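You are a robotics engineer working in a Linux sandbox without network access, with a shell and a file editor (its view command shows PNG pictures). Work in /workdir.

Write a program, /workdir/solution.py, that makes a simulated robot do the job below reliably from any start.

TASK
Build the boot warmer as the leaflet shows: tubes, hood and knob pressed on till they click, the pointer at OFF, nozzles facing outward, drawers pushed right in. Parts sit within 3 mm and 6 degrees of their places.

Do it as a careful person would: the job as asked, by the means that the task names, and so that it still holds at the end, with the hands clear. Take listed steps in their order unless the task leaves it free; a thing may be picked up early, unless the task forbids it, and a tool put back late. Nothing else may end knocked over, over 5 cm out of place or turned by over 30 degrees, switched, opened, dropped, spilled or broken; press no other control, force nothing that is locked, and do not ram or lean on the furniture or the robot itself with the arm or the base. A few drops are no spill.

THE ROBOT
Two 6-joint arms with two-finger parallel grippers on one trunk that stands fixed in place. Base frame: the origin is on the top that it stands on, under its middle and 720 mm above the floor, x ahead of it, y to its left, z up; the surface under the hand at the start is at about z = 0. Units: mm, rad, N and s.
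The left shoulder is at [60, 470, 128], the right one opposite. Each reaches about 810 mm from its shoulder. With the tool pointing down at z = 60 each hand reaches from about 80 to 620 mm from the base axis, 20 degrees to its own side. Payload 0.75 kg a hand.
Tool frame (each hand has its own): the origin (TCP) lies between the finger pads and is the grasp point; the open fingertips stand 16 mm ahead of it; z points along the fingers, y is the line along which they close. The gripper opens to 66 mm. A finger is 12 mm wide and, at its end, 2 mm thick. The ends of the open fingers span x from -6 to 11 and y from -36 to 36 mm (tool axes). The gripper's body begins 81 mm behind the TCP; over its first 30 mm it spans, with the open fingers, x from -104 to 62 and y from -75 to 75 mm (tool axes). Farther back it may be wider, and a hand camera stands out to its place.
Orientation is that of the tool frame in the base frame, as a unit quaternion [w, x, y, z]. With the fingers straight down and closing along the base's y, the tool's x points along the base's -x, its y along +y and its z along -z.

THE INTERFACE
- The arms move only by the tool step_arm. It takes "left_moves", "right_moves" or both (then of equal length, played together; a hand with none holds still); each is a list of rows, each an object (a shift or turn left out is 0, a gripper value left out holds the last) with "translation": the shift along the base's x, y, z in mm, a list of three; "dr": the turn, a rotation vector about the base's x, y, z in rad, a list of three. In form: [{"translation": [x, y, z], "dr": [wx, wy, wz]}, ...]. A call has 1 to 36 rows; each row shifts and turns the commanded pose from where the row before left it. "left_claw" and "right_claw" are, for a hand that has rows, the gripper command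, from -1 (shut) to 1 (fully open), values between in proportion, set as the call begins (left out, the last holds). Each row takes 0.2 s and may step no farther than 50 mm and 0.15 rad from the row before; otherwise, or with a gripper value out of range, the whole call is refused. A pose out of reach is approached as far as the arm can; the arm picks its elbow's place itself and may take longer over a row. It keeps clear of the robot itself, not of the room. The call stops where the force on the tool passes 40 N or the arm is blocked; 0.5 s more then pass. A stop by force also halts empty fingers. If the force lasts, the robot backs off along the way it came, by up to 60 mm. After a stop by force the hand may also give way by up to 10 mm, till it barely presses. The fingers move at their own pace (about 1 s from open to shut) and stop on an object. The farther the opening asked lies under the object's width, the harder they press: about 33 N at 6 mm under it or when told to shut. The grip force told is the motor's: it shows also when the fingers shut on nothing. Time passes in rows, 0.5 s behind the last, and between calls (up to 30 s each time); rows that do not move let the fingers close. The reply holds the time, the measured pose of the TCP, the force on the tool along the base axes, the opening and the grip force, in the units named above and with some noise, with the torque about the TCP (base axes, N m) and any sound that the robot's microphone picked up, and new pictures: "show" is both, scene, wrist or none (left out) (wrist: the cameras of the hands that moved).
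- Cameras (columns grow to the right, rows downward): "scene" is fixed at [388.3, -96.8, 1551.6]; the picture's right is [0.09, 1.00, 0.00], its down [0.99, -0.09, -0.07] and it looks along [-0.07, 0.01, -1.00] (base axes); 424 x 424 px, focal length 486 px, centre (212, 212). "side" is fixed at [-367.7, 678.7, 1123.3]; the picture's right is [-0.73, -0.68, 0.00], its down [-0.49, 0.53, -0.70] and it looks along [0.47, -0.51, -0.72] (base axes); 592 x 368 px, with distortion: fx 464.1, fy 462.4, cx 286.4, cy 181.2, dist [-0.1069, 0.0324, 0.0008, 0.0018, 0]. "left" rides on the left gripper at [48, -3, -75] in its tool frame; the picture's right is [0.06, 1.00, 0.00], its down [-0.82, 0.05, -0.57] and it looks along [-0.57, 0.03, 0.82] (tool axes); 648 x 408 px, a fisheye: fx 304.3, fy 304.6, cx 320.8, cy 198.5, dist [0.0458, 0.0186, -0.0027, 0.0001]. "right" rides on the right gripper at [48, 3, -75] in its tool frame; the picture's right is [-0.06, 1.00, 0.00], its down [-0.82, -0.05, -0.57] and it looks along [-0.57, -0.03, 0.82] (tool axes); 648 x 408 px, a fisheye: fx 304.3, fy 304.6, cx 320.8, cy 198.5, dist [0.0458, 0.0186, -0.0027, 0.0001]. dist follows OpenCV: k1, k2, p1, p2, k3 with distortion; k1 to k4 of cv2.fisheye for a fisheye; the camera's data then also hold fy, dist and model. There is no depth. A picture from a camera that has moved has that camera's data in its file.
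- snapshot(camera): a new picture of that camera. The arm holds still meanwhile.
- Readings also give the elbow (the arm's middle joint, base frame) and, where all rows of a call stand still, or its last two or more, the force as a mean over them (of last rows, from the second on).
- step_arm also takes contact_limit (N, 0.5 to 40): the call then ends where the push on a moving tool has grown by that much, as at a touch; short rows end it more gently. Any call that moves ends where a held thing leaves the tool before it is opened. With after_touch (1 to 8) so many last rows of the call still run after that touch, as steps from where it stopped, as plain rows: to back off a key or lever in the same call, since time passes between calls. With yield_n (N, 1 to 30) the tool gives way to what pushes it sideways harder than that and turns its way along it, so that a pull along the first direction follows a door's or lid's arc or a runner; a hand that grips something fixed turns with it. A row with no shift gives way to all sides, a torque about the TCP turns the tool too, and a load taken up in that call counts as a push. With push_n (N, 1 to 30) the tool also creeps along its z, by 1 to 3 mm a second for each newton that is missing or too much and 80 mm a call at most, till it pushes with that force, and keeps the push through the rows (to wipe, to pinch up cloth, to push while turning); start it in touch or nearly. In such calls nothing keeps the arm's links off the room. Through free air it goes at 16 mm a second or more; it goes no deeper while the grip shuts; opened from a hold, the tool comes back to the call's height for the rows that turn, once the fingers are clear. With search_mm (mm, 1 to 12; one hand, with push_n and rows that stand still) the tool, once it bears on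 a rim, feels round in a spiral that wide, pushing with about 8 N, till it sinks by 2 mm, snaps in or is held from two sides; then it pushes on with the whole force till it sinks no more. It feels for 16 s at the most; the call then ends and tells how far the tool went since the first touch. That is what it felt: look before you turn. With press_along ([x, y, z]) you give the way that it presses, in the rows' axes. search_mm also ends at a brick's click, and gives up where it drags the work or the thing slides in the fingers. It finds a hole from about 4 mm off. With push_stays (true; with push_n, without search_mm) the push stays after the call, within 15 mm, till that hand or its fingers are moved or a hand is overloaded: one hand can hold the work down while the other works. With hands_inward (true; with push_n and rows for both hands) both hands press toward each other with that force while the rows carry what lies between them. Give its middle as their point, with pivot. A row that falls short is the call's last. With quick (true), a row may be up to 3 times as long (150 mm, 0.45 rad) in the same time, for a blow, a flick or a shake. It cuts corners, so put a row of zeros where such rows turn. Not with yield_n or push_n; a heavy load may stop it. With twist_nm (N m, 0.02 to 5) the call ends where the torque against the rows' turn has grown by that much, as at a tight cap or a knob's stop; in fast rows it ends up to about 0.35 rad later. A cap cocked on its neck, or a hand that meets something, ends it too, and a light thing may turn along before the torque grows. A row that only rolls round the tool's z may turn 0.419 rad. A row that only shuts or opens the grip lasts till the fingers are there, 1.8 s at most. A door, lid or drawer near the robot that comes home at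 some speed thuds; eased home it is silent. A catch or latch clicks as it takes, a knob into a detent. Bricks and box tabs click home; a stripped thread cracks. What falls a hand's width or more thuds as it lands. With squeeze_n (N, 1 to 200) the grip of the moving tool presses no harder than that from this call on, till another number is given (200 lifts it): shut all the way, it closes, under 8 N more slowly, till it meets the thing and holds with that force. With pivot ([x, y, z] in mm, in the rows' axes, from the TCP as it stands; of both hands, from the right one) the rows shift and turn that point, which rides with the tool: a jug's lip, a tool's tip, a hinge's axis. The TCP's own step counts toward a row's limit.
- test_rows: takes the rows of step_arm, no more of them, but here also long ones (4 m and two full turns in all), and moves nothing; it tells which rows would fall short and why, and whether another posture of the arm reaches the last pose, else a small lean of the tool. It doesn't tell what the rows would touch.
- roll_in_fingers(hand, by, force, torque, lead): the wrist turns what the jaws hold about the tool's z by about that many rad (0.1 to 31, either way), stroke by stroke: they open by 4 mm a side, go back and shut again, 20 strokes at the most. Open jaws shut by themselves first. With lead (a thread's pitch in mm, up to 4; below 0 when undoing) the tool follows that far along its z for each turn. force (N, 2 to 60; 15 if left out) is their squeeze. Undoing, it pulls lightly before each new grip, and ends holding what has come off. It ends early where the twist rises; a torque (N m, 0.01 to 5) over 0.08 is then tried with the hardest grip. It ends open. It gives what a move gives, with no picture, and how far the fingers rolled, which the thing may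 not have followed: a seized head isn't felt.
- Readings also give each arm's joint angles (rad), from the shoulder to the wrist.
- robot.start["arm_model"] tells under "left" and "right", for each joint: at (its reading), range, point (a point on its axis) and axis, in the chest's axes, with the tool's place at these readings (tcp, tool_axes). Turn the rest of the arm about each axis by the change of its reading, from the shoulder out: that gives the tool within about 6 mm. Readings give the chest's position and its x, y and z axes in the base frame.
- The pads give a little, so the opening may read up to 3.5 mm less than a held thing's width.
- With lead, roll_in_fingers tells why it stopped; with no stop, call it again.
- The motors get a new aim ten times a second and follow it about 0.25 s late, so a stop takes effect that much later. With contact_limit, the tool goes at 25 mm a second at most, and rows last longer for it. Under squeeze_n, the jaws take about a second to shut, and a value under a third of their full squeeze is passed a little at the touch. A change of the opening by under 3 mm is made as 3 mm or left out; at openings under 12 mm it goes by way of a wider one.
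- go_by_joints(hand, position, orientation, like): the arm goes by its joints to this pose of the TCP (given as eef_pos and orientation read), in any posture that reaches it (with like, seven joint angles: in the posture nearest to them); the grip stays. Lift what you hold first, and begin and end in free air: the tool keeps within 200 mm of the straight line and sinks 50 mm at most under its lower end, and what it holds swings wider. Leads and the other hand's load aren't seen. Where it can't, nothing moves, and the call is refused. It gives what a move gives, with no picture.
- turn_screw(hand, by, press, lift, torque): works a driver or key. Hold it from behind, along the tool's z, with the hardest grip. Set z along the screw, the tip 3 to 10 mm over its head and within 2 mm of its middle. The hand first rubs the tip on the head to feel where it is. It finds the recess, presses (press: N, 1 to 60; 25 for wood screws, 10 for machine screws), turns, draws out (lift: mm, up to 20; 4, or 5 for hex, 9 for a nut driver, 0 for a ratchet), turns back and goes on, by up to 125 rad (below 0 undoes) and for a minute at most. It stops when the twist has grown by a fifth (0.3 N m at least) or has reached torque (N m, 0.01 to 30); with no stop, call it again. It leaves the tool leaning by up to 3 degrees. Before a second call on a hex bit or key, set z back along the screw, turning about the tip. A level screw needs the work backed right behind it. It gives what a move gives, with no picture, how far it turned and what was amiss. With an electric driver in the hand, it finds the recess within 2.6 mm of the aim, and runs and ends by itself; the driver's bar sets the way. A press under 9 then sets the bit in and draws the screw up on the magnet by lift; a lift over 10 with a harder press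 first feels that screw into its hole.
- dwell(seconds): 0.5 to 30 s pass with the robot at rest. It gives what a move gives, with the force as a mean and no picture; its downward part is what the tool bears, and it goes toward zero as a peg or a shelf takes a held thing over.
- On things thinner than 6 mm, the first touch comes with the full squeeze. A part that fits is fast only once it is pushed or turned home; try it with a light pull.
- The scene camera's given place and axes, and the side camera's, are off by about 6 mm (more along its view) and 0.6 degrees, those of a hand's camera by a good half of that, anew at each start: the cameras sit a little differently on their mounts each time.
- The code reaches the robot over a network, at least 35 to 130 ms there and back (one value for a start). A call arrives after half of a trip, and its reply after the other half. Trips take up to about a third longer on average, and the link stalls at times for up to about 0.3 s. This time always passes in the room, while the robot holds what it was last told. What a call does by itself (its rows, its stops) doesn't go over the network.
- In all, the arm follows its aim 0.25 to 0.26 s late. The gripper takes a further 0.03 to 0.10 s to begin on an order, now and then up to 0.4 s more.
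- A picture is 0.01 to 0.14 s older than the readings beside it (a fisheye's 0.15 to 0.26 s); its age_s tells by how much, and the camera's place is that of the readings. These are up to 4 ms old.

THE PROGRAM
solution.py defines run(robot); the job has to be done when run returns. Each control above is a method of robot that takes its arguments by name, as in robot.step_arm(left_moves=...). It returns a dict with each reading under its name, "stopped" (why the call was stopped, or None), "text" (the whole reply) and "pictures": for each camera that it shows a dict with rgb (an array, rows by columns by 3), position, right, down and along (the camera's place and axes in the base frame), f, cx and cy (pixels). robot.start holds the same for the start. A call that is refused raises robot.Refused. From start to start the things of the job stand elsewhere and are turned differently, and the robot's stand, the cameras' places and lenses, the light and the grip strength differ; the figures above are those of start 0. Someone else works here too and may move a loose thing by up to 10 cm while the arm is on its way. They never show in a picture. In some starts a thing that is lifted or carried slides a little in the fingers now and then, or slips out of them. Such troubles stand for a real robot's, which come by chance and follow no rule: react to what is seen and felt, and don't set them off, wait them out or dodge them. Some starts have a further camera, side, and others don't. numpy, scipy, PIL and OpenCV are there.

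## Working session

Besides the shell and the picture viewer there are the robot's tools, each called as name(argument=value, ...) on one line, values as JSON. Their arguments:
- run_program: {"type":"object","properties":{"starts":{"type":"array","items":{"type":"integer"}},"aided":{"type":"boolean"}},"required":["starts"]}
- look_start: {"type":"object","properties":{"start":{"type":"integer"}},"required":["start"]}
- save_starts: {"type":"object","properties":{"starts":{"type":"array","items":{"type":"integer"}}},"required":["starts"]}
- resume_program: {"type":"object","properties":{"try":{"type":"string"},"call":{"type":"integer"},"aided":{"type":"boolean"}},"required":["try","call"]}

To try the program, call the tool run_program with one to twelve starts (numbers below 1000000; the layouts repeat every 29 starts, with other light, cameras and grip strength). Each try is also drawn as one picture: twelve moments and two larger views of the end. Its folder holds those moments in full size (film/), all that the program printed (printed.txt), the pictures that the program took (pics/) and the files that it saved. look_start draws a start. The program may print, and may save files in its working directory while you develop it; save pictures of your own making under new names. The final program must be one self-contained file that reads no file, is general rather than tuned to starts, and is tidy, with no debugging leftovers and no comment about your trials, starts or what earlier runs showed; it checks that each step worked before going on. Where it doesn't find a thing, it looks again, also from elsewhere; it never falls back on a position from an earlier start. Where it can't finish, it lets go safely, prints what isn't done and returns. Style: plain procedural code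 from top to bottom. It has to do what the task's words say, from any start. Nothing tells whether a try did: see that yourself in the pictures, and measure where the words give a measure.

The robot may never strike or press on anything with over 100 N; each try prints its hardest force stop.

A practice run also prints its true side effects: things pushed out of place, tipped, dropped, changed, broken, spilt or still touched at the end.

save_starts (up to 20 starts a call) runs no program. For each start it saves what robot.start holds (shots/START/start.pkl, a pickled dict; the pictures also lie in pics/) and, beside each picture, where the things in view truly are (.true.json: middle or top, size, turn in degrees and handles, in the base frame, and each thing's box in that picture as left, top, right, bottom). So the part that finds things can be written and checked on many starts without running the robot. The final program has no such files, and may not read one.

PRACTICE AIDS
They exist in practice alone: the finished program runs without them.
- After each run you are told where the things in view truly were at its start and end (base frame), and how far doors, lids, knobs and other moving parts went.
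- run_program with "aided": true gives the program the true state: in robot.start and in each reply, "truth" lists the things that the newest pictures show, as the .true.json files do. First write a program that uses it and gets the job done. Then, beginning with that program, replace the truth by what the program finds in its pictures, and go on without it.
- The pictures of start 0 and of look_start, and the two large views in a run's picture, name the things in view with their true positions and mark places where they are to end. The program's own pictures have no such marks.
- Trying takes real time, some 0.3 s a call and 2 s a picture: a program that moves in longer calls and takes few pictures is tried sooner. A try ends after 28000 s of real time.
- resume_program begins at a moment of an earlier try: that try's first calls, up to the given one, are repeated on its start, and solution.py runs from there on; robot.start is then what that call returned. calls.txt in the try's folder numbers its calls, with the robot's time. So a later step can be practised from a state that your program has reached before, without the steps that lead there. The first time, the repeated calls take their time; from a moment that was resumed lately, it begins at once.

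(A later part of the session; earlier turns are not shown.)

```bash
cd /workdir && for f in runs/02[013]*/out.txt; do awk -v F=$f '/^== /{leg=$0; n=0} /support 0.00 0/{n++; if(n==1) print F, leg}' $f; done; cat src/35_hand.py; sed -n 60,196p src/40_things.py
```

```text
runs/020_start35/out.txt == #36 t=173 drawer left cost 0.6 grip 1 from [-119.   223.3   22.6] to seat [  0.  108.7  17.2]
runs/020_start35/out.txt == #111 t=307 drawer right cost 0.2 grip 1 from [-121.6 -199.4   21.3] to seat [  -0.  -108.6   17.2]
runs/020_start35/out.txt == #680 t=1249 nozzle right cost 4.2 grip 667 from [-185.9 -162.6   20.7] to seat [ 42.7 -92.2 219. ]
runs/020_start36/out.txt == #130 t=426 drawer right cost 0.2 grip 1 from [-157.5 -157.8   19.8] to seat [   0.3 -107.6   17.2]
runs/020_start37/out.txt == #65 t=349 drawer left cost 0.1 grip 1 from [-170.7  177.4   19.5] to seat [ -0.4 108.6  17.2]
runs/020_start37/out.txt == #117 t=428 drawer right cost 0.1 grip 1 from [-121.5 -203.5   21.8] to seat [  -0.3 -108.6   17.2]
runs/020_start37/out.txt == #343 t=777 long tube right cost 1.2 grip 105 from [ 143.4 -416.9   25.3] to seat [ 43.1 -94.9  79. ]
runs/020_start38/out.txt == #52 t=277 drawer right cost 0.2 grip 1 from [-132.3 -226.4   21.8] to seat [   0.4 -108.7   17.2]
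runs/020_start38/out.txt == #97 t=339 drawer left cost 0.8 grip 1 from [-219.7  184.    12.4] to seat [  0.1 108.6  17.2]
runs/020_start39/out.txt == #63 t=334 drawer right cost 0.2 grip 1 from [ -40.1 -212.6   22.1] to seat [  -0.5 -108.4   17.2]
runs/020_start39/out.txt == #149 t=497 drawer left cost 0.7 grip 1 from [-181.9  204.8   16.8] to seat [  0.5 109.3  17.2]
runs/020_start40/out.txt == #51 t=289 drawer right cost 0.2 grip 1 from [-125.5 -229.9   21.7] to seat [   0.1 -108.8   17.2]
runs/020_start41/out.txt == #37 t=184 drawer right cost 0.2 grip 1 from [-148.6 -224.7   21. ] to seat [   0.  -108.7   17.2]
runs/020_start41/out.txt == #108 t=316 drawer left cost 0.2 grip 1 from [-202.9    1.2   12.8] to seat [ -0.  108.9  17.2]
runs/020_start42/out.txt == #93 t=372 drawer left cost 0.2 grip 1 from [-199.6  -62.5   13.5] to seat [  0.4 108.6  17.2]
runs/021_start43/out.txt == #37 t=181 drawer left cost 1.1 grip 1 from [-169.9  195.9   17.9] to seat [  0.  108.7  17.2]
runs/021_start43/out.txt == #115 t=328 drawer right cost 0.2 grip 1 from [ -86.1 -202.2   21.4] to seat [   0.2 -108.8   17.2]
runs/021_start43/out.txt == #490 t=901 nozzle left cost 1.3 grip 233 from [140.8 289.   25.8] to seat [ 43.  -94.9 219. ]
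runs/021_start43/out.txt == #618 t=1160 nozzle left cost 5.2 grip 166 from [-244.1   36.    14.8] to holder [ 43.4  97.2 219. ]
runs/021_start44/out.txt == #133 t=367 drawer right cost 0.1 grip 1 from [ -91.2 -219.3   22.8] to seat [   0.2 -107.7   17.2]
runs/021_start44/out.txt == #650 t=1208 nozzle right cost 8.8 grip 1425 from [ 155.  -311.9   21.3] to holder [ 44.2  94.5 219. ]
runs/021_start45/out.txt == #51 t=267 drawer left cost 0.2 grip 1 from [-125.6  230.3   21.7] to seat [ -0.  108.6  17.2]
runs/021_start45/out.txt == #109 t=372 drawer right cost 0.2 grip 1 from [ -74.5 -273.2   21.8] to seat [  -0.  -108.9   17.2]
runs/021_start46/out.txt == #118 t=351 drawer right cost 0.2 grip 1 from [-155.2 -174.6   20.2] to seat [   0.2 -111.    17.2]
runs/021_start47/out.txt == #37 t=173 drawer right cost 0.2 grip 1 from [-157.8 -204.1   19.3] to seat [   0.  -108.7   17.2]
runs/021_start47/out.txt == #380 t=682 long tube right cost 1.0 grip 105 from [ 130.6 -418.6   24.8] to seat [ 43.2 -94.9  79. ]
runs/021_start48/out.txt == #50 t=264 drawer right cost 0.2 grip 1 from [-152.3 -169.4   20.5] to seat [   0.1 -108.7   17.2]
runs/021_start48/out.txt == #126 t=377 drawer left cost 0.3 grip 1 from [-177.8  209.    17.7] to seat [  0.2 109.1  17.2]
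runs/021_start49/out.txt == #152 t=378 drawer right cost 0.2 grip 1 from [-100.2 -214.2   21.7] to seat [   0.1 -108.4   17.2]
runs/021_start49/out.txt == #365 t=704 long tube right cost 1.6 grip 105 from [  92.1 -442.8   22.4] to seat [ 43.2 -95.1  79. ]
runs/021_start50/out.txt == #66 t=273 drawer left cost 0.2 grip 1 from [-198.6 -172.2   13.6] to seat [  0.  108.7  17.2]
runs/021_start50/out.txt == #163 t=434 drawer right cost 0.2 grip 1 from [-199.7  127.9   14.2] to seat [   0.1 -108.7   17.2]
runs/023_start39/out.txt == #64 t=351 drawer right cost 0.2 grip 1 from [ -40.3 -212.7   22.2] to seat [   0.1 -108.5   17.2]
runs/023_start39/out.txt == #145 t=502 drawer left cost 0.6 grip 1 from [-181.9  204.9   17.2] to seat [  0.1 108.8  17.2]
runs/023_start39/out.txt == #414 t=918 long tube left cost 4.0 grip 86 from [ 11.  336.   26.9] to seat [ 44.  -96.7  79. ]
runs/023_start39/out.txt == #720 t=1425 nozzle right cost 1.9 grip 286 from [ 105.6 -261.6   26.9] to seat [ 44.4  93.1 219. ]
runs/023_start42/out.txt == #67 t=264 drawer left cost 0.1 grip 1 from [-199.9  -63.1   13.4] to seat [  0.  108.7  17.2]
runs/023_start42/out.txt == #666 t=1253 nozzle right cost 4.1 grip 725 from [-189.1 -113.3   20.8] to seat [ 43.3 -94.3 219. ]
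runs/023_start45/out.txt == #37 t=182 drawer left cost 0.2 grip 1 from [-125.9  230.5   22. ] to seat [  0.  108.7  17.2]
runs/023_start45/out.txt == #112 t=293 drawer right cost 0.2 grip 1 from [ -91.1 -213.3   22. ] to seat [   0.  -108.9   17.2]
runs/023_start46/out.txt == #105 t=322 drawer right cost 0.2 grip 1 from [-155.5 -174.3   20. ] to seat [   0.1 -108.3   17.2]
runs/023_start51/out.txt == #36 t=183 drawer right cost 0.2 grip 1 from [ -12.7 -223.2   21.7] to seat [   0.  -108.7   17.2]
runs/023_start51/out.txt == #114 t=326 drawer left cost 0.3 grip 1 from [-166.   123.4   17.6] to seat [  0.  108.7  17.2]
runs/023_start52/out.txt == #38 t=194 drawer left cost 0.4 grip 1 from [-108.5  196.3   22.2] to seat [  0.  108.7  17.2]
runs/023_start53/out.txt == #37 t=186 drawer right cost 0.2 grip 1 from [-100.5 -214.1   21.7] to seat [   0.  -108.7   17.2]
runs/023_start53/out.txt == #82 t=273 drawer left cost 0.3 grip 1 from [-158.2  197.6   20.1] to seat [  0.1 108.6  17.2]
runs/023_start54/out.txt == #113 t=321 drawer right cost 0.1 grip 1 from [ -56.3 -230.8   22.6] to seat [   0.  -108.4   17.2]
runs/023_start55/out.txt == #47 t=250 drawer right cost 0.2 grip 1 from [-100.2 -214.1   21.5] to seat [   0.7 -108.6   17.2]
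runs/023_start55/out.txt == #155 t=465 drawer left cost 0.1 grip 1 from [-201.4  163.8   13.4] to seat [  0.9 109.2  17.2]
runs/023_start56/out.txt == #73 t=320 drawer right cost 0.1 grip 1 from [-153.5 -194.    19.9] to seat [  -0.4 -109.5   17.2]
runs/023_start56/out.txt == #140 t=433 drawer left cost 0.1 grip 1 from [-140.9  188.1   22.2] to seat [ -0.1 108.   17.2]
runs/023_start56/out.txt == #636 t=1256 nozzle left cost 8.1 grip 791 from [-186.1  113.    21.2] to holder [ 41.9 -95.2 219. ]
runs/023_start57/out.txt == #37 t=192 drawer right cost 0.2 grip 1 from [ -16.2 -211.3   22. ] to seat [   0.  -108.7   17.2]
runs/023_start57/out.txt == #117 t=329 drawer left cost 0.2 grip 1 from [-79.1 222.4  22.7] to seat [  0.1 108.7  17.2]


# ---------------------------------------------------------------- the hand

def finger_shape(side, sections):
    """A shut finger, from sections that give z, the span along x and the span along y."""
    return shape(loft([rectangle((x1 - x0) / 2, (y1 - y0) / 2, z, ((x0 + x1) / 2, side * (y0 + y1) / 2))
                       for z, x0, x1, y0, y1 in sections], "dark"))


def body_shape():
    """The hand behind its fingers: rail, camera, camera block and wrist."""
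    boxes = [([-12, -75, -100], [38, 75, -74]), ([38, -12, -96], [63, 12, -71]), ([-112, -22, -131], [-68, 22, -89]),
             ([-68, -20, -130], [-12, 20, -100]), ([-42, -25, -130], [22, 25, -100])]
    return shape(*[block(low, high, "dark") for low, high in boxes])


def finger_points(side):
    near, far = scatter(FINGERS[side], 3)[0], scatter(FINGERS[side], 8)[0]
    return np.vstack([near[near[:, 2] > -14], far[far[:, 2] <= -14]])


FINGER = [(-76, -15, 32, 7, 25.6), (-54, -26, 33, 6.2, 25.6), (-47, -24, 31.5, 5.8, 25.6), (-38, -20.5, 21, 5.2, 24.5),
          (-26.2, -16.2, 16.75, 4.06, 20.66), (15.05, -1.25, 8.75, -0.1, 1.6)]
PINCH = np.array([3.0, 0, 6])
HAND_CAMERA = frame([48, 0, -75], np.array([-0.57, 0, 0.82]), -X)
HAND_LENS = dict(f=304, fy=304, cx=321, cy=199, dist=[0.046, 0.019, -0.003, 0], model="fisheye")
FINGERS = {side: finger_shape(side, FINGER) for side in (1, -1)}
BODY_POINTS, BODY_CORNERS = scatter(body_shape(), 11)[0], np.unique(body_shape().quads.reshape(-1, 3), axis=0)
FINGER_POINTS = np.vstack([finger_points(1), finger_points(-1)])
FOREARM_POINTS, WRIST_POINTS = np.outer(np.arange(0, 301, 30), Z), np.outer([0, 25, 50], Z)


def finger_covers(tool, opening):
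    return [(FINGERS[side], tool @ pose(side * opening / 2 * Y)) for side in (1, -1)]


def hand_points(opening):
    return FINGER_POINTS + np.outer(np.where(np.arange(len(FINGER_POINTS)) < len(FINGER_POINTS) / 2, 0.5, -0.5) * opening, Y)
    shell = [rectangle(28.6 - wall, 38.9 - wall, z) for wall, z in [(2.5, 28), (2.5, 0), (0, 0), (0, 31.1)]]
    vents = [patch([rectangle(19.8, 1.97, 31.15, (0, 7.87 * (k - 3.5)))], ["grey", "black"]) for k in range(8)]
    return shape(loft(shell, "grey"), *vents)


def knob_shape():
    """A fluted grip; the pointer lies along x."""
    flutes = circle(1, 0, n=32) * np.tile([[14.42], [14.8]], (16, 1))
    return shape(loft([flutes, flutes + 14 * Z, 0.91 * flutes + 18 * Z], "red"),
                 patch([rectangle(6.72, 1.42, 18.2, (6.72, 0))], ["red", "white"]))


def cartridge_shape():
    faces = [frame([0, 10.05 * side, 23.75], side * Y, Z) for side in (1, -1)]
    return shape(loft([rectangle(21, 8, 0), rectangle(23, 10, 2), rectangle(23, 10, 44)], "white"),
                 *[patch([rectangle(18.5, 14.3, 0)], ["white", "black"], face) for face in faces])


def grips(point, across, width, leans, cost=0.0, turns=SPINS[:1], depth=9, firm=True):
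    """Tool poses that pinch a point of a part depth behind the fingertips, from above it or leaning by so many degrees.

    A grip that is not firm will do to move the part, but not to fit it.
    """
    found = []
    for turn in turns:
        for lean in leans:
            for side in (1, -1):
                T = turn @ frame(point, rot(across * lean * DEG) @ -Z, side * across) @ pose([-3, 0, depth - 15])
                found.append(Record(T=T, width=width, firm=firm, cost=cost + (angle(T[:3, 2], -Z) / (90 * DEG)) ** 2))
    return found


def blindness(model, few, hold):
    """The cost of a grip in which the hand's camera cannot well tell where the part's foot is."""
    view = Record(colour=np.zeros((408, 648)), lens=HAND_LENS, camera=HAND_CAMERA, covers=finger_covers(np.eye(4), hold.width))
    T, eye = invert(hold.T), HAND_CAMERA[:3, 3]
    line = outline(model, T, view, 8)
    rims = line.outer != line.inner
    points, pixels = apply(T, line.points[rims]), line.pixels[rims]
    planes = unit(np.cross(rays(HAND_LENS, pixels), rays(HAND_LENS, pixels + line.tangent[rims]))) @ HAND_CAMERA[:3, :3].T
    slopes, far = np.hstack([np.cross(points - PINCH, planes), planes]), norm(points - eye)
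    weights = 0.27 * np.minimum(far / 80, 1) / (0.09 + (far / HAND_LENS["f"]) ** 2)
    doubt = invert(slopes.T * weights @ slopes + np.diag(1 / np.square([0.08, 0.1, 0.08, 3, 1, 3])))
    lever = np.hstack([np.cross(np.eye(3), T[:3, 3] - PINCH).T, np.eye(3)])
    x, _, z = T[:3, 3] - eye
    return (1.2 * ramp(np.sqrt(np.trace(lever @ doubt @ lever.T)), 0.8, 2.2) + 2 * ramp(np.arctan2(x, z), -0.12, 0.05)
            + 4 * ramp(norm(apply(T, few) - eye).min(), 50, 25))


def is_clear(skin, grip, width):
    """Whether the hand, a little open in this grip, keeps off the points of a part's skin."""
    return all(skin.query(apply(grip, group), distance_upper_bound=room)[0].min() > room
               for group, room in ((hand_points(width + 5.5), 1.6), (BODY_POINTS, 12)))


def hold_table(holds):
    return Record(grips=np.array([hold.T for hold in holds]), widths=np.array([hold.width for hold in holds]),
                  firm=np.array([hold.firm for hold in holds]), costs=np.array([hold.cost for hold in holds]), rows=holds)


def make_kind(name, model, paint, alike, stands, lies, holds, slips=()):
    """Describes a kind of part.

    alike lists the turns that leave it the same, and slips the moves that leave it nearly so. stands are the directions
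    that point up when it is put down safely, lies those that can point up otherwise, and holds the ways to grip it.
    """
    (points, faces), few = scatter(model, 3), scatter(model, 7)[0]
    corners, skin = model.quads.reshape(-1, 3), cKDTree(scatter(model, 1.5)[0])
    holds = [hold for hold in holds if is_clear(skin, hold.T, hold.width)]
    for hold in holds:
        hold.cost += blindness(model, few, hold)
    return Record(name=name, model=model, paint=paint, alike=alike, slips=slips, stands=unit(np.array(stands)),
                  rests=unit(np.array([*stands, *lies])), points=points, normals=model.normals[faces], few=few, skin=skin,
                  hull=corners[ConvexHull(corners).vertices], middle=(corners.min(0) + corners.max(0)) / 2, holds=hold_table(holds))


def tube_kind(name, length):
    holds = [hold for z in np.arange(length - 12, 25, -13)
             for hold in grips(z * Z, Y, 31, [0, 15, 30, 45, 55, 65, 75, 90], z / 200)]
    holds += [hold for z in np.arange(length - 15, 25, -20) for hold in grips(z * Z, Y, 31, [65, 78, 90], z / 200 + 0.8, depth=4.5)]
    return make_kind(name, tube_shape(length), "dark", SPINS, [X + 3.3 / length * Z], [Z], holds)


def nozzle_grips():
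    holds = grips(np.array([2.0, 0, 24]), Y, 29.5, [-30, -15, 0, 15, 30])
    for depth, extra in ((9, 0), (4.5, 0.8)):
        holds += grips(10.5 * Z, Y, 32.7, [30, 45, 60, 75, 90, 105], 0.3 + extra, SPINS, depth)
        for t, cost in ((0.2, 0.2), (0.45, 0.4), (0.7, 2.0)):
            T, radii = bend(t)
            holds += grips(np.zeros(3), Y, radii.sum(), [30, 45, 60, 75, 90, 110, 130], cost + extra, T @ SPINS[::2], depth)
    return holds


def hood_grips():
    """Across the hood's width and, for a hood that lies on its long side, across its height at a wall."""
    holds = [hold for y, cost in ((0, 0), (14, 0.5), (-14, 0.5), (29, 2.5), (-29, 2.5))
             for hold in grips(np.array([0, y, 20.0]), X, 57.2, EVERY_WAY, cost, firm=cost < 1)]
    for y, leans in ((0, [0]), (36, [-38, -45, -52]), (-36, [38, 45, 52])):
        holds += grips(np.array([-15.5, y, 26.5]), X, 31.1, leans, 1, [about(1, np.pi / 2)], 7, False)
    return holds


def seat(kind, place, yaw, out, price=0.0):
    """A part's place on the base, which it leaves by the shift out; of two seats, the one with the lower price comes first."""
    return Record(kind=kind, T=pose(place, yaw * DEG * Z), out=out, price=price, clicks=kind in (HOOD, KNOB, *TUBES),
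                  part=None, fast=False, misfit=0, mended=0)


def leaflet_steps():
    """The seats that each step of the leaflet fills."""
    return [[seat(DRAWER, [0, 108.65 * side, 17.2], 90 * side, 69.5 * side * Y) for side in (1, -1)],
            [seat(CARTRIDGE, [x, 0, 59], 90, 24 * Z) for x in SLOTS],
            [seat(HOOD, [22, 0, BASE_TOP], 90, 24 * Z)],
            [seat(KNOB, [*SPINDLE, 79.5], 90, 10 * Z)],
            [seat(LONG_TUBE, [*at, BASE_TOP], 0, SPIGOT * Z) for at in SOCKETS[:2]],
            [seat(SHORT_TUBE, [*at, BASE_TOP], 0, SPIGOT * Z) for at in SOCKETS[2:]],
            [seat(NOZZLE, [x, y, BASE_TOP + (140 if x > 0 else 80)], 90 * np.sign(y), SPIGOT * Z, 0.4 * (x > 0)) for x, y in SOCKETS]]


BOARD, BASE, FIXTURE = shape(*board_skins()), shape(*base_skins()), shape(*board_skins(), *base_skins())
FIXTURE_POINTS = scatter(FIXTURE, 12)[0]
EVERY_WAY = np.r_[np.arange(-165, 181, 15), np.outer([1, -1], [38, 52, 128, 142]).ravel()]
LONG_TUBE, SHORT_TUBE = TUBES = tube_kind("long tube", 140), tube_kind("short tube", 80)
NOZZLE = make_kind("nozzle", nozzle_shape(), "orange", SPINS[:1], [[x, y * side, z] for x, y, z in ((-0.1, 1, 0), (0.6, 0.68, -0.41)) for side in (1, -1)],
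                   [Z, 0.5 * Z - 0.87 * X],
                   nozzle_grips(), [pose(48 * X, turn * Y) @ pose(-48 * X) for turn in (0.15, -0.15)])
DRAWER = make_kind("drawer", drawer_shape(), "blue", SPINS[:1], [Z], [-Z, X], grips(np.array([38.0, 0, 14]), Y, 13.3, EVERY_WAY)
                   + [hold for x in (-34, -14, 4) for hold in grips(np.array([x, 0, 12.0]), Y, 57.4, [*range(-45, 46, 15), -142, -128, 128, 142, 180], 2.5, depth=7, firm=False)])
HOOD = make_kind("hood", hood_shape(), "grey", SPINS[::12], [Z, Y], [-Z, X], hood_grips(), [pose(7.87 * Y), pose(-7.87 * Y)])
KNOB = make_kind("knob", knob_shape(), "red", SPINS[:1], [Z], [-Z, X],
                 grips(12.5 * Z, Y, 29.5, [0, 15, 30], 0, SPINS) + grips(12.5 * Z, Y, 29.5, [0, 15, 30, 38, 45], 0.3, SPINS, 6)
                 + grips(9 * Z, Y, 29.5, [52, 90, 128, 142, 170], 1, SPINS[::2], 5, False))
CARTRIDGE = make_kind("cartridge", cartridge_shape(), "white", SPINS[::12], [Z, Y], [X, -Z],
                      grips(36 * Z, Y, 20, EVERY_WAY) + grips(36 * Z, X, 46, EVERY_WAY, 0.3)
                      + [hold for z in (37, 23, 10) for side in (1, -1)
                         for hold in grips([0, -4 * side, z], X, 46, side * np.r_[15:121:15, 38, 52], 0.4 + (37 - z) / 30)], [pose(z * Z, np.pi * Y) for z in (44, 47.5)])
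KINDS = [(NOZZLE, 4), (DRAWER, 2), (KNOB, 1), (LONG_TUBE, 2), (SHORT_TUBE, 2), (HOOD, 1), (CARTRIDGE, 2)]
```

```bash
cd /workdir && cat tmp/seg.sh; SKIP=zzz sh tmp/seg.sh runs/023_start39 414 560 | cut -c1-170 | head -150
```

```text
# usage: seg.sh RUN from to : log lines between call numbers
awk -v a=$2 -v b=$3 '/^== #/{n=substr($2,2)+0} n>=a&&n<=b' /workdir/runs/$1*/out.txt | grep -v "${SKIP:-feed\|  spot}" | cut -c1-${W:-165}awk: fatal: cannot open file `/workdir/runs/runs/023_start39*/out.txt' for reading: No such file or directory
```

```bash
cd /workdir && SKIP=zzz sh tmp/seg.sh 023_start39 414 415 | head -130
```

```text
== #414 t=918 long tube left cost 4.0 grip 86 from [ 11.  336.   26.9] to seat [ 44.  -96.7  79. ]
   seen 0.66 [ 0.   0.3  0.3  1.5 -2.8 -0.5] err[-0.5  0.2  0.4] yaw -141/-151 tilt 91/91
   seen 0.62 [-0.   0.2  0.1  0.6  0.3  0.3] err[0.1 0.5 0.7] yaw -139/-151 tilt 91/91
   at [ 0.2  0.1 -0.3  0.3  0.3  0.9] [-2.9  1.5 -0.5]
   shut 30.3 31 [-0.7  0.4  0.5]
   held 0.61 254 [-0.   0.2 -0.1  1.2  0.4 -0.6] open 30.3 err[0.3 0.1 2.4] yaw -142/-151 tilt 91/91
   held 0.86 436 [-0.  -0.3 -0.1  1.6  0.1  0.1] open 30.3 err[-2.1  1.3 -2. ] yaw 151/160 tilt 1/2
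   support 0.00 0 [0. 0. 0. 0. 0. 0.] 2
   held 0.82 418 [ 0.   0.  -0.   0.4 -0.   0.1] open 30.3 err[-2.3  2.  -1.8] yaw 150/160 tilt 1/1
   support 0.00 0 [0. 0. 0. 0. 0. 0.] 2
   mouth [0. 0.] [ 0.1  0.  21.8] [ 2.3 -8.3 -0.7]
      feed 16.8 lag -1.9 [-1.4  0.3 15. ] [ 0.1 -3.8 -0.5]
      feed 11.8 lag 5.7 [ 0.5 -1.1 17.6] [ 1.6 -2.1  1.3]
      feed 6.8 lag 6.7 [-0.1  0.5 13.6] [ 0.3 -2.1  6. ]
   #441 None ['the left tool went since the first touch: [-0.7, 1.0, -1.8]']
      felt [ 0.3 -0.2 -2. ] [-2.  -0.6 12.5] [-1.4 -1.6 -3.5]
      feed 7.6 lag 4.0 [-1.3  1.7 11.6] [-3.4  8.1  2.9]
      feed 2.6 lag 9.4 [-0.2 -1.1 12. ] [-1.1  3.4  3.5]
      feed -2.4 lag 14.3 [ 0.1 -2.  11.9] [ 0.6 -0.6  8.9]
      press 12 [-1.6 -2.9 11.8] [-0.3 -0.4 12.7] [-1.2 -1.  -0.2]
      press 18 [-1.7 -2.9 11.5] [-0.4  1.6 16.7] [-1.4 -0.7 -0.1]
      press 24 [-1.1 -3.  10.8] [-1.6  2.7 22.4] [-1.4 -0.4 -0.1]
      press 29 [-1.7 -2.6 10. ] [ 0.2  2.5 28.5] [-1.2 -0.3 -0.1]
      press 33 [-2.6 -1.9  8.9] [-2.   2.4 31.1] [-1.3  0.1  0.2]
      eased [-5.6  2.5  8.9] [ 1.2 -4.1  1. ] [-1. -1. -1.]
   held 0.81 365 [ 0.4 -5.7 -0.7 -0.2  0.  -0.4] open 29.9 err[-2.4  1.5 -5.7] yaw 150/164 tilt 5/5
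   support 0.00 0 [0. 0. 0. 0. 0. 0.] 2
   mouth [-1.5  0. ] [-0.  -0.  20.2] [-0.2 -1.2  1.8]
      feed 15.2 lag -2.0 [-0.1  0.5 13.2] [ 0.3 -0.7  1.4]
      feed 10.2 lag 0.0 [ 0.3  0.1 10.2] [ 0.7 -1.4  0.4]
      feed 5.2 lag 4.8 [ 1.  -1.   9.9] [-0.4 -1.1  5.7]
      feed 0.2 lag 9.7 [ 2.1 -2.3  9.9] [-0.4 -1.8 11.9]
      press 12 [ 2.  -2.4  9.8] [0.1 2.1 7.9] [-0.8 -1.  -0.4]
      press 18 [ 1.5 -2.7  9.3] [ 0.5 -0.1 18.5] [-1.  -0.8 -0.4]
      press 24 [ 1.4 -2.9  9. ] [ 0.5 -2.3 25.2] [-0.9 -0.8 -0.5]
      press 29 [ 0.5 -2.7  8.7] [-0.6  1.5 25.4] [-0.9 -0.7 -0.3]
      press 33 [-0.3 -2.3  7.4] [-2.6  4.  30.8] [-0.9 -0.3 -0.2]
      eased [-1.6 -3.4  9.2] [ 1.3 -3.1 -0.9] [ 0. -0.  1.]
   held 0.79 368 [-0.2 -1.8  0.3 -0.1  0.  -0. ] open 29.9 err[-2.7  1.8 -7.2] yaw 150/164 tilt 2/2
   support 0.00 0 [0. 0. 0. 0. 0. 0.] 2
   mouth [1.5 0. ] [ 0.3  0.2 20.4] [-2.8  6.7 -1.1]
      feed 15.3 lag 1.8 [ 1.1 -1.8 17.1] [-0.3 -1.9  1.4]
      feed 10.3 lag 3.8 [ 2.3 -1.  14.1] [ 0.3 -1.9  1.1]
      feed 5.3 lag 3.4 [ 2.1 -2.   8.7] [-0.2 -0.8  4.5]
      feed 0.3 lag 8.2 [ 2.7 -3.5  8.5] [ 1.1 -4.2  7.4]
      press 12 [ 2.7 -3.9  8.4] [ 1.2 -2.1 10. ] [-1.  -0.9 -0.3]
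      press 18 [ 2.5 -4.   8.2] [ 2.4 -4.2 13.9] [-1.  -0.8 -0.4]
      press 24 [ 2.2 -4.2  7.9] [ 1.  -2.6 22.9] [-1.1 -0.7 -0.5]
      press 29 [ 2.  -4.6  7.6] [ 1.1 -2.3 29.3] [-1.2 -0.6 -0.4]
      press 33 [ 1.7 -4.9  7.4] [-0.6  3.9 30.8] [-1.4 -0.5 -0.4]
      eased [ 0.7 -2.9  8.5] [ 1.2 -1.3  0.9] [ 1. -1.  1.]
   held 0.80 383 [-0.2 -0.8  0.2  0.1 -0.  -0.1] open 29.9 err[-2.7  2.  -7.6] yaw 150/164 tilt 1/0
   support 0.00 0 [0. 0. 0. 0. 0. 0.] 2
   mouth [ 0.  -1.5] [ 0.4 -1.4 21.1] [ 1.9 -4.9 -0.9]
      feed 16.1 lag -4.8 [-1.5  0.4 11.4] [ 1.6 -5.7  0.2]
      feed 11.1 lag -0.0 [-0.5  0.3 11.1] [ 0.8 -1.9  0.9]
      feed 6.1 lag 0.3 [-1.   0.6  6.5] [-1.2 -0.2  3.9]
      feed 1.1 lag 5.4 [-0.9  0.6  6.5] [-2.2  0.7  3.6]
      feed -3.9 lag 0.1 [-1.2  1.3 -3.7] [0.7 0.7 0.7]
      feed -8.9 lag 2.7 [-0.7  0.9 -6.2] [-1.5  1.6  1.1]
      feed -13.9 lag 7.6 [-0.  -0.3 -6.3] [-1.7  1.2  7. ]
      eased [ 0.3 -0.3 -5.7] [ 0.1 -0.7 -1. ] [ 2. -0.  1.]
   held 0.82 391 [-0.1  2.   0.2  0.1 -0.  -0. ] open 29.9 err[-3.2  2.1 -7.4] yaw 150/164 tilt 2/2
   support 0.00 0 [0. 0. 0. 0. 0. 0.] 2
   mouth [0.  1.5] [ 0.3  0.1 20.9] [ 2.4 -8.3 -1.2]
      feed 15.9 lag -3.4 [-0.8  1.2 12.5] [ 1.1 -5.2 -0.6]
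      feed 10.9 lag 1.6 [-0.3  1.1 12.5] [0.  2.2 0.4]
      feed 5.9 lag 3.9 [-0.3  0.6  9.7] [ 0.4 -1.9 -0.3]
      feed 0.9 lag 7.2 [-0.6 -0.7  8.1] [-1.2 -0.7  1.2]
      feed -4.1 lag 12.3 [ 0.9 -0.9  8.1] [ 0.2 -1.3  3.6]
      press 12 [ 0.5 -1.3  7.8] [ 0.3 -1.1 10.2] [-1.  -0.9 -0.5]
      press 18 [ 0.4 -1.4  7.5] [ 0.8 -2.4 19.1] [-0.8 -1.1 -0.7]
      press 24 [-0.  -1.4  7.3] [ 1.5 -4.  22.5] [-0.7 -1.1 -0.7]
      press 29 [-1.1 -1.3  6.7] [-2.1  6.4 27.9] [-0.6 -1.  -0.9]
      press 33 [-3.3 -0.   4.7] [-4.5  7.7 30.3] [-0.2 -0.3 -0.7]
      feed -0.3 lag 5.8 [-3.3  1.9  5.4] [ 2.  -8.8  3.4]
      feed -5.3 lag 10.6 [-4.2  3.3  5.2] [ 1.2 -2.   4.6]
      feed -10.3 lag 11.9 [-7.5  4.3  1.6] [-1.4  4.3  1.4]
      eased [-13.6   7.9   1.3] [ 0.5  0.7 -2.5] [ 1. -1.  1.]
!! TROUBLE #537 it does not go in
   held 0.68 256 [  0.5 -12.   -0.1  -7.2   0.2  -5.9] open 29.9 err[1.  2.5 0.1] yaw 75/89 tilt 14/13
   support 0.73 438 [ 0.1 -0.  -0.3  1.6 -0.1  0.2] 2
   held 0.64 300 [ 0.   0.8 -0.1  0.2 -0.1 -0.8] open 29.9 err[1.3 3.3 0.7] yaw 75/88 tilt 0/1
   support 0.82 666 [ 0.1 -0.1 -0.1  0.6 -1.4  0.7] 2
   mouth [0. 0.] [-0.7  0.8 19.4] [ 4.4  0.4 -0.3]
      feed 14.4 lag -0.3 [ 0.3  0.7 14.1] [-1.1  1.1  2.8]
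      feed 9.4 lag -0.0 [0.2 1.2 9.3] [0.3 1.9 0.4]
      feed 4.4 lag 0.5 [0.1 1.1 4.9] [0.8 1.6 1.7]
      feed -0.6 lag 0.7 [-0.3  1.1  0.1] [-2.1  1.1  3.3]
      feed -5.6 lag 5.5 [-0.1  1.  -0.2] [-2.7  3.7 10.7]
      eased [-0.1  1.2  0.3] [2.  2.2 3.1] [ 0.  0. -1.]
   left 0.71 err[0.7 3.9 0.3] yaw 76/90 tilt 1/0
   support 0.70 5361 [-0.  -0.1  0.   0.4 -0.2  0.1] 2
   support 0.70 4350 [-0.  -0.3  0.1  0.8 -2.4 -0.7] 2
```

```bash
cd /workdir && cat dev/run.py dev/lib.py; for f in k1 f1 c1; do echo "--- $f"; cat tmp/$f.py; done; ls runs/023_start39 | head -20; sed -n 1,60p src/40_things.py
```

```text
exec(open('/workdir/dev/lib.py').read())
exec(open('/workdir/dev/logged.py').read().split("class Logged")[0])
def note(*a): print(*a)
def keep(*a): pass
def off(*a): return ''
def rdir(name): return glob.glob('/workdir/runs/%s*'%name)[0] if not os.path.isdir('/workdir/runs/'+name) else '/workdir/runs/'+name
def state(name,n):
    d=[d for d in loads(rdir(name)+'/check.pkl') if d['n']<=n][-1]
    steps=leaflet_steps(); work=Record(arms={h:Record(**a) for h,a in d['arms'].items()},parts=[],seats=[s for st in steps for s in st],steps=steps,dice=np.random.default_rng(0),**d['rest'])
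    for nm,T,met,k in d['parts']:
        p=Record(kind=KN[nm],holds=KN[nm].holds,T=T,met=met,seat=None if k is None else work.seats[k]); work.parts.append(p)
        if p.seat: p.seat.part=p
    work.B=np.array([*[t for t in d['truth0'] if 'board' in t['name']][0]['centre'][:2],0]) if d['truth0'] else None
    return work
import json,functools
def logof(name):
    log=pickle.load(open(rdir(name)+'/log.pkl','rb')); n0=next(loads(rdir(name)+'/check.pkl'))['n'] if open(rdir(name)+'/out.txt').read(8)=='restored' else 0
    return [None]*n0+log
@functools.cache
def picsof(name):
    F=sorted(glob.glob(rdir(name)+'/pics/*_left.json')+glob.glob(rdir(name)+'/pics/*_right.json')); return F,np.array([[*j['position'],*j['along'],*j['down']] for j in map(json.load,map(open,F))])
def viewof(name,work,log,n):
    r=log[n-1][2]; h=[h for h in SIDE if h in r['pictures']][0]; arm=work.arms[h]; p=r['pictures'][h]; F,P=picsof(name)
    p=dict(p,rgb=cv2.imread(F[norm(P-[*p['position'],*p['along'],*p['down']]).argmin()][:-4]+'png')[...,::-1]); arm.q=read_joints(r,h); arm.opening=r[h+'_opening']
    v=look(arm,dict(pictures={h:p})); v.truth=r.get('truth'); v.hand=h; return v
import glob,pickle,time,sys,os
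for f in sorted(glob.glob('/workdir/src/*.py')): exec(compile(open(f).read(),f,'exec'))
np.set_printoptions(precision=2,suppress=True,linewidth=200)
def draw(view,items,s=2,crop=None,at=None):
    im=np.clip(view.colour[...,::-1]**.8*220,0,255).astype(np.uint8); im=cv2.resize(im,None,fx=s,fy=s,interpolation=cv2.INTER_CUBIC)
    U=[np.zeros((0,2))]
    for m,T in items:
        l=outline(m,T,view,2); U.append(l.pixels)
        for u in l.pixels: cv2.circle(im,tuple(np.round(((u+.5)*s-.5)*16).astype(int)),9,(0,255,0),-1,cv2.LINE_AA,4)
    if crop:
        U=np.vstack(U); c=((U.min(0)+U.max(0))/2*s).astype(int) if len(U) else (np.array([324,150])*s).astype(int)
        if at is not None: c=(np.clip(project(view.lens,apply(invert(view.camera),at)),0,[647,407])*s).astype(int)
        im=cv2.copyMakeBorder(im,crop,crop,crop,crop,0)[c[1]+crop//2:c[1]+crop//2+crop,c[0]+crop//2:c[0]+crop//2+crop]
    return np.ascontiguousarray(im)
def label(im,t): cv2.putText(im,t,(3,14),0,.45,(0,0,0),3); cv2.putText(im,t,(3,14),0,.45,(0,255,255),1); return im
def sheet(T,cols,f='/workdir/tmp/a.png'):
    T=list(T)
    while len(T)%cols: T.append(T[0]*0)
    cv2.imwrite(f,np.vstack([np.hstack(T[i:i+cols]) for i in range(0,len(T),cols)]))
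--- k1
exec(open('/workdir/dev/run.py').read())
# usage: name kindprefix [from to] : crops of kept fits, raw and overlaid
name,kind=sys.argv[1:3]; lo,hi=(map(int,sys.argv[3:5]) if len(sys.argv)>3 else (0,9999)); log=logof(name); tiles=[]; crop=int(os.environ.get('CROP',330)); s=float(os.environ.get('S',2))
for d in loads(rdir(name)+'/keep.pkl'):
    if d['name'].startswith(kind) and lo<=d['n']<=hi and len(tiles)<int(os.environ.get('N',12)):
        work=state(name,d['n']); v=viewof(name,work,log,d['n']); m=KN[d['name']].model if d['name'] in KN else BASE if kind=='base' else BOARD
        at=apply(d['T'],KN[d['name']].middle) if d['name'] in KN else None
        if not os.environ.get('NORAW'): tiles.append(label(draw(v,[],s,crop,at),str(d['n'])))
        tiles.append(label(draw(v,[(m,d['T'])],s,crop,at),str(d['n'])))
sheet(tiles,int(os.environ.get('C',4)))
--- f1
exec(open('/workdir/dev/run.py').read())
name=sys.argv[1]; a,b=map(int,sys.argv[2:4]); log=logof(name); work=state(name,a)
for n in range(a,b+1):
    nm,k,r=log[n-1]
    if nm!='step_arm': print(n,nm); continue
    for h in SIDE:
        if h+'_moves' in k:
            T=tool_pose(work.arms[h],read_joints(r,h)); print(n,h[0],'%.1f'%r['time'],len(k[h+'_moves']),'cmd',sum(np.array(x.get('translation',[0,0,0]),float) for x in k[h+'_moves']),'pinch',apply(T,PINCH),'F',r[h+'_ft_force'],'open',r[h+'_opening'],r[h+'_grasp_force'],[(t['name'][-5:],t['centre'],t['yaw'],t['tilt']) for t in r.get('truth',[]) if len(sys.argv)>4 and sys.argv[4] in t['name'] and r['pictures']])
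--- c1
exec(open('/workdir/dev/run.py').read())
name,a,b=sys.argv[1],int(sys.argv[2]),int(sys.argv[3]); log=logof(name); w=state(name,a)
for n in range(a,b+1):
    nm,k,r=log[n-1]; hs=[h for h in SIDE if h+'_moves' in k]
    if not hs: continue
    h=hs[0]; arm=w.arms[h]; take_readings(w,r); T=tool_pose(arm); F=apply(T,hand_points(arm.opening)); B=apply(T,BODY_POINTS); cl=part_cloud(w); d,i=nearest(cl,F,20)
    print(n,h[0],len(k[h+'_moves']),np.sum([m.get('translation',[0,0,0]) for m in k[h+'_moves']],0),'|',T[:3,3],T[:3,2],'F',arm.force,'o',arm.opening,'sup %.1f/%.0f room %.0f part %.1f'%(support_gap(w,F).min(),support_gap(w,B).min(),room_gap(w,np.vstack([F,B])).min(),d.min()),getattr(getattr(cl.owners[i[d.argmin()]],'kind',None),'name','')[:2])
calls.txt
check.pkl
film
film.png
keep.pkl
log.pkl
out.txt
pics
printed.txt
solution.py


# ---------------------------------------------------------------- the things

BOARD_TOP, BASE_TOP, WELL_TOP, HOLDER_TOP, SPIGOT = 9.0, 79.0, 83.0, 27.0, 16.0
SOCKETS = grid([43, -43], [95, -95])
SLOTS = [3.0, 41.0]
SPINDLE = np.array([-46.0, 0])
HOOD_ENTERED = 2.8
NOZZLE_HOLDERS = grid([78], [215, 295, -215, -295])
TUBE_HOLDERS = grid([105, 30], [385, -385])
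SPINS = about(2, np.arange(24) * 15 * DEG)


def board_skins():
    skins = [block([-145, -420, 0], [145, 420, BOARD_TOP], "wood")]
    for places, outer, inner in ((NOZZLE_HOLDERS, 18.1, 13.15), (TUBE_HOLDERS, 18.8, 13.9)):
        profile = [(outer, BOARD_TOP), (outer, HOLDER_TOP), (inner, HOLDER_TOP), (inner, BOARD_TOP + 0.5)]
        skins += [lathe(profile, "wood", at, 16) for at in places]
    return skins


def base_skins():
    return [loft([rectangle(80, 130, z, corner=15) for z in (BOARD_TOP, BASE_TOP - 0.4)], "dark"),
            lathe([(3, BASE_TOP), (3, 89)], "dark", SPINDLE, 8), block([-14, -25.5, BASE_TOP], [58, 25.5, WELL_TOP], "dark"),
            *[patch([circle(radius, BASE_TOP, at) for radius in (19.5, 14)], ["dark", "ring", "black"]) for at in SOCKETS]]


def tube_shape(length):
    profile = [(11.55, -SPIGOT), (13.15, -13.5), (13.15, 0), (18.8, 0), (18.8, 5), (15.5, 5), (15.5, length),
               (13.05, length), (13.05, length - 30)]
    return shape(lathe(profile, ["dark"] * 8 + ["black"] * 2))


def bend(t):
    """The pose and the radii of a section through a nozzle's bend, from t = 0 at the collar to t = 1 at the outlet."""
    knots = np.array([[0, 0, 13.4], [0, 0, 35.05], [20.4, 0, 43.5], [45.35, 0, 48.05]])
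    radii = np.array([[15.77, 15.77, 0], [14.51, 13.85, 0], [14.84, 14.41, 0], [11.54, 11.95, 0]])
    blend = np.array([(1 - t) ** 3, 3 * t * (1 - t) ** 2, 3 * t * t * (1 - t), t ** 3])
    heading = np.array([(1 - t) ** 2, 2 * t * (1 - t), t * t]) @ np.diff(knots, axis=0)
    return frame(blend @ knots, heading, Y), blend @ radii


def nozzle_shape():
    """A spigot and a collar along z, and a bend that opens toward x."""
    rings = [circle(*step) for step in [(10.8, -15.85), (12.65, -13), (12.65, 0), (16.35, 0), (16.35, 13.4)]]
    rings += [apply(T, circle(1, 0) * radii) for T, radii in map(bend, np.linspace(0, 1, 11))]
    rings.append(0.85 * rings[-1] + 0.15 * apply(bend(1)[0], 3 * Z))
    return shape(loft(rings, ["orange"] * len(rings) + ["black"]))


def drawer_shape():
    """A tray with its front plate and handle toward x."""
    tray = [rectangle(34.7 - wall, 28.7 - wall, z, (-13.35, 0)) for wall, z in [(0, 0.75), (0, 17.8), (3.2, 17.8), (3.2, 4.3)]]
    return shape(loft(tray, "blue"), block([21.35, -32.6, 0.1], [25.05, 32.6, 25.2], "blue"),
                 block([24.6, -6.65, 1.45], [48.7, 6.65, 24.9], "blue"))


def hood_shape():
    shell = [rectangle(28.6 - wall, 38.9 - wall, z) for wall, z in [(2.5, 28), (2.5, 0), (0, 0), (0, 31.1)]]
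```

```bash
cd /workdir && cat src/30_vision.py
```

```text
# ---------------------------------------------------------------- pictures

BRIGHTNESS = {"black": 0, "dark": 1, "orange": 2, "red": 2, "blue": 2, "ring": 3, "wood": 3, "grey": 4, "white": 5}


def project(lens, points):
    """Pixels of points that are given in the camera's frame."""
    out = np.hypot(points[..., 0], points[..., 1]) + 1e-9
    if lens.get("model") == "fisheye":
        a, k = np.arctan2(out, points[..., 2]), [float(k) for k in lens["dist"]]
        b = a * a
        scale = a * (1 + b * (k[0] + b * (k[1] + b * (k[2] + b * k[3])))) / out
    else:
        scale = 1 / np.maximum(points[..., 2], 1e-3)
    return np.stack([lens["cx"] + lens["f"] * scale * points[..., 0],
                     lens["cy"] + lens.get("fy", lens["f"]) * scale * points[..., 1]], -1)


def rays(lens, pixels):
    """Directions, in a hand camera's frame, in which it sees these pixels."""
    x, y = (pixels[..., 0] - lens["cx"]) / lens["f"], (pixels[..., 1] - lens["cy"]) / lens["fy"]
    out, a = np.hypot(x, y) + 1e-12, np.linspace(0, 1.6, 800)
    a = np.interp(out, a * np.polyval([*lens["dist"][::-1], 1], a * a), a)
    return np.stack([np.sin(a) * x / out, np.sin(a) * y / out, np.cos(a)], -1)


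def sample(image, pixels):
    flat = pixels.reshape(-1, 2).astype(np.float32)
    padded = np.vstack([flat, np.zeros((1000 - len(flat) % 1000, 2), np.float32)]).reshape(-1, 1000, 2)
    values = cv2.remap(image, padded, None, cv2.INTER_LINEAR, borderMode=cv2.BORDER_REPLICATE)
    return values.reshape(-1, *image.shape[2:])[:len(flat)].reshape(pixels.shape[:-1] + image.shape[2:])


def ramp(value, low, high):
    return np.clip((value - low) / (high - low), 0, 1)


def given_camera(picture):
    return frame(picture["position"], np.array(picture["along"]), np.array(picture["down"]))


def in_picture(view, pixels, margin=3):
    rows, columns = view.colour.shape[:2]
    x, y = pixels[..., 0], pixels[..., 1]
    inside = (x > margin) & (y > margin) & (x < columns - 1 - margin) & (y < rows - 1 - margin)
    return inside & (np.hypot(x - view.lens["cx"], y - view.lens["cy"]) < 350)


def make_view(picture, camera):
    """A picture scaled to its white, with its lens and the camera's pose."""
    rgb = picture["rgb"].astype(np.float32)
    few = rgb[::4, ::4].reshape(-1, 3) + 1
    plain = few[(few.max(1) < 1.32 * few.min(1)) & (few.max(1) < 250) & (few.mean(1) > 0.7 * np.percentile(few.mean(1), 90))]
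    cast = np.median(plain / plain.mean(1, keepdims=True), 0) if len(plain) > 200 else np.ones(3)
    colour = (rgb / cast / np.clip(np.percentile(few.max(1), 90), 110, 235)).astype(np.float32)
    lens = {key: picture[key] for key in ("f", "fy", "cx", "cy", "dist", "model") if key in picture}
    return Record(colour=colour, lens=lens, camera=camera, covers=[])


def paint_match(paint, colours):
    """How well colours match a paint, from 0 to 1."""
    red, green, blue = np.moveaxis(colours, -1, 0) + 0.02
    top, low = np.maximum(np.maximum(red, green), blue), np.minimum(np.minimum(red, green), blue)
    if paint in ("orange", "red"):
        warm = ramp(green / red, 0.72, 0.6) * ramp(blue / red, 0.62, 0.5) * ramp(red, 0.12, 0.2)
        return warm * ramp((green - blue) / (np.abs(red - blue) + 1e-3), *((0.08, 0.16) if paint == "orange" else (0.18, 0.1)))
    if paint == "blue":
        return ramp(blue - 1.2 * red, 0.02, 0.09)
    if paint == "wood":
        return ramp(blue / red, 0.9, 0.82) * ramp(green / red, 0.62, 0.72) * ramp(top, 0.15, 0.25)
    if paint == "grey":
        return ramp(top, 0.2, 0.35) * ramp(low / top, 0.68, 0.8)
    if paint == "white":
        return ramp(top, 0.3, 0.45) * ramp(low / top, 0.62, 0.76)
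    return ramp(0.8 * top - low, 0.08, 0) * ramp(top, *{"dark": (0.56, 0.4), "black": (0.7, 0.45), "ring": (0.15, 0.25)}[paint])


def outline(model, T, view, spacing, covers=()):
    """Points along the edges of a shape at pose T that show in the view, spacing pixels apart."""
    to_camera = invert(view.camera) @ T
    eye = invert(to_camera)[:3, 3]
    front = (((eye - model.middles) * model.normals).sum(1) > 0)[model.sides]
    rim = front[:, 0] != front[:, 1]
    edges = np.flatnonzero(rim | (model.sharp | model.printed) & front[:, 0])
    a, b = unit(model.ends[edges, 0] - eye), unit(model.ends[edges, 1] - eye)
    run = np.r_[0, np.cumsum(norm(a - b))] * view.lens["f"]
    at = np.interp(np.arange(spacing / 2, run[-1], spacing), run, np.arange(len(run)))
    edges, share = edges[np.minimum(at.astype(int), len(edges) - 1)], at % 1
    along = model.ends[edges, 1] - model.ends[edges, 0]
    points = model.ends[edges, 0] + share[:, None] * along
    rim, sides = rim[edges], model.sides[edges]
    inner, outer = np.where(front[edges, :1], sides, sides[:, ::-1]).T
    away = np.where(rim[:, None], model.normals[inner] + model.normals[outer], points - model.middles[inner])
    along = unit(np.where((rim & ~model.sharp[edges])[:, None], np.cross(away, points - eye), along))
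    across = unit(np.cross(along, points - eye))
    across *= np.sign((across * away).sum(1))[:, None]
    pixels = project(view.lens, apply(to_camera, points))
    tangent = unit(project(view.lens, apply(to_camera, points + 0.1 * along)) - pixels)
    normal = tangent[:, ::-1] * [1, -1]
    normal *= np.sign(((project(view.lens, apply(to_camera, points + 0.1 * across)) - pixels) * normal).sum(1))[:, None]
    shown = in_picture(view, pixels) & (apply(to_camera, points)[:, 2] > 10)
    facing = (model.normals[np.array([inner, outer])] * unit(eye - points)).sum(-1)
    shown &= rim | np.where(model.sharp[edges], facing[0] > 0.05, facing.max(0) > 0.25)
    beside = across * (norm(points - eye) / view.lens["f"])[:, None]
    shown[shown] = ~hidden(model, eye, (points + 0.3 * beside * rim[:, None])[shown], 1.5)
    for cover, place in [*view.covers, *covers]:
        to_cover = invert(place) @ T
        probes = apply(to_cover, np.vstack([(points + 3 * beside)[shown], (points - 3 * beside)[shown]]))
        shown[shown] = ~hidden(cover, apply(to_cover, eye), probes, 2.5).reshape(2, -1).any(0)
    found = dict(points=points, pixels=pixels, normal=normal, tangent=tangent, rim=rim, edges=edges, share=share,
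                 inner=model.paints[inner], outer=np.where(rim & (model.paints[outer] != "black"), "", model.paints[outer]))
    return Record(**{key: value[shown] for key, value in found.items()})


def find_edges(view, line, reach):
    """For each outline point: how far out along its normal the matching edge lies, and how clear that edge is."""
    steps = np.arange(-reach - 2.5, reach + 2.6, 0.5)
    pixels = line.pixels[:, None] + steps[:, None] * line.normal[:, None]
    colour = sum(sample(view.colour, pixels + side * line.tangent[:, None]) for side in (-1, 0, 1)) / 3
    soft, colour = cv2.blur(colour, (3, 1)), colour ** 1.5
    change = colour[:, 6:-2] - colour[:, 2:-6] + 2 * (colour[:, 5:-3] - colour[:, 3:-5])
    strength = norm(change) / 3.5
    level = np.maximum(colour[:, 8:], colour[:, :-8]).max(2) + 0.08
    score = strength / (strength + 0.12 * level)
    for inner, outer in set(zip(line.inner, line.outer)):
        rows = (line.inner == inner) & (line.outer == outer)
        match = paint_match(inner, soft[rows])
        score[rows] *= 0.15 + 0.85 * match[:, :-8]
        if not outer:
            score[rows] *= 1 - (0.2 if inner in ("white", "grey", "wood") else 0.5) * match[:, 8:]
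            if inner == "dark":
                score[rows] *= np.where(change[rows].sum(2) > 0, 1, 0.3)
        elif outer == inner:
            score[rows] *= 0.7 * match[:, 8:]
        else:
            score[rows] *= change[rows].sum(2) * (BRIGHTNESS[outer] - BRIGHTNESS[inner]) > 0
    steps = steps[5:-5]
    low, middle, high = strength[:, :-2], strength[:, 1:-1], strength[:, 2:]
    score = score[:, 1:-1] * (middle >= low) * (middle > high) * in_picture(view, pixels[:, 5:-5], 1)
    best = np.arange(len(score)), (score * np.exp(-0.4 * (steps / reach) ** 2)).argmax(1)
    fine = 0.25 * (low[best] - high[best]) / np.minimum(low[best] - 2 * middle[best] + high[best], -1e-9)
    return steps[best[1]] + np.clip(fine, -0.25, 0.25), ramp(score[best], 0.1, 0.5)


def fit(model, T, views, spread, reaches=(6, 4, 2.5, 1.5), pivot=None, covers=(), spacing=3):
    """Moves a shape from pose T onto the edges in the views.

    spread tells how far it may turn about and shift along the axes of pivot, which is T unless given.
    The result holds the pose, the share of the edges that were met, how firmly they hold the pose, and the gain:
    the length of edges met beyond chance, by which poses can be compared.
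    """
    pivot = T if pivot is None else pivot
    local, moved, prior = invert(pivot) @ T, np.zeros(6), np.diag(1 / np.square(spread))
    firmness, quality, rims = np.zeros((6, 6)), np.zeros(0), np.zeros(0, bool)
    for reach in reaches:
        rows = []
        for view in views:
            line = outline(model, pivot @ twist(moved) @ local, view, spacing, covers)
            if not len(line.points):
                continue
            offset, clear = find_edges(view, line, reach)
            edge = line.pixels + offset[:, None] * line.normal
            camera = invert(pivot) @ view.camera
            ray = rays(view.lens, edge)
            plane = unit(np.cross(ray, rays(view.lens, edge + line.tangent))) @ camera[:3, :3].T
            plane *= view.lens["f"] / norm(apply(twist(moved) @ local, line.points) - camera[:3, 3])[:, None]
            rows.append((apply(local, line.points), plane, plane @ camera[:3, 3], clear, line.outer != line.inner))
        if not rows:
            break
        points, planes, heights, weights, rims = map(np.concatenate, zip(*rows))
        for scale in np.array([0.7, 0.4, 0.25, 0.2]) * reach + 0.2:
            turned = points @ rot(moved[:3]).T
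            miss = ((turned + moved[3:]) * planes).sum(1) - heights
            slopes = np.hstack([np.cross(turned, planes), planes])
            weighted = slopes.T * (weights / (1 + (miss / scale) ** 2) ** 2 * spacing / 3)
            firmness = weighted @ slopes
            step = -np.linalg.solve(firmness + prior, weighted @ miss + prior @ moved)
            moved = np.r_[rotvec(rot(step[:3]) @ rot(moved[:3])), moved[3:] + step[3:]]
        quality = weights * np.exp(-1.75 * (miss / reach) ** 2)
    return Record(T=pivot @ twist(moved) @ local, met=quality[rims].sum() / max(rims.sum(), 1), length=rims.sum() * spacing,
                  gain=(quality - np.where(rims, 0.25, 0.12)).sum() * spacing, firmness=firmness, moved=moved)
```

```bash
cd /workdir && export OMP_NUM_THREADS=1 OPENBLAS_NUM_THREADS=1 && NORAW=1 CROP=640 S=1 C=2 N=4 python3 tmp/k1.py 023_start39 long 428 480
```

```text
(no output)
```

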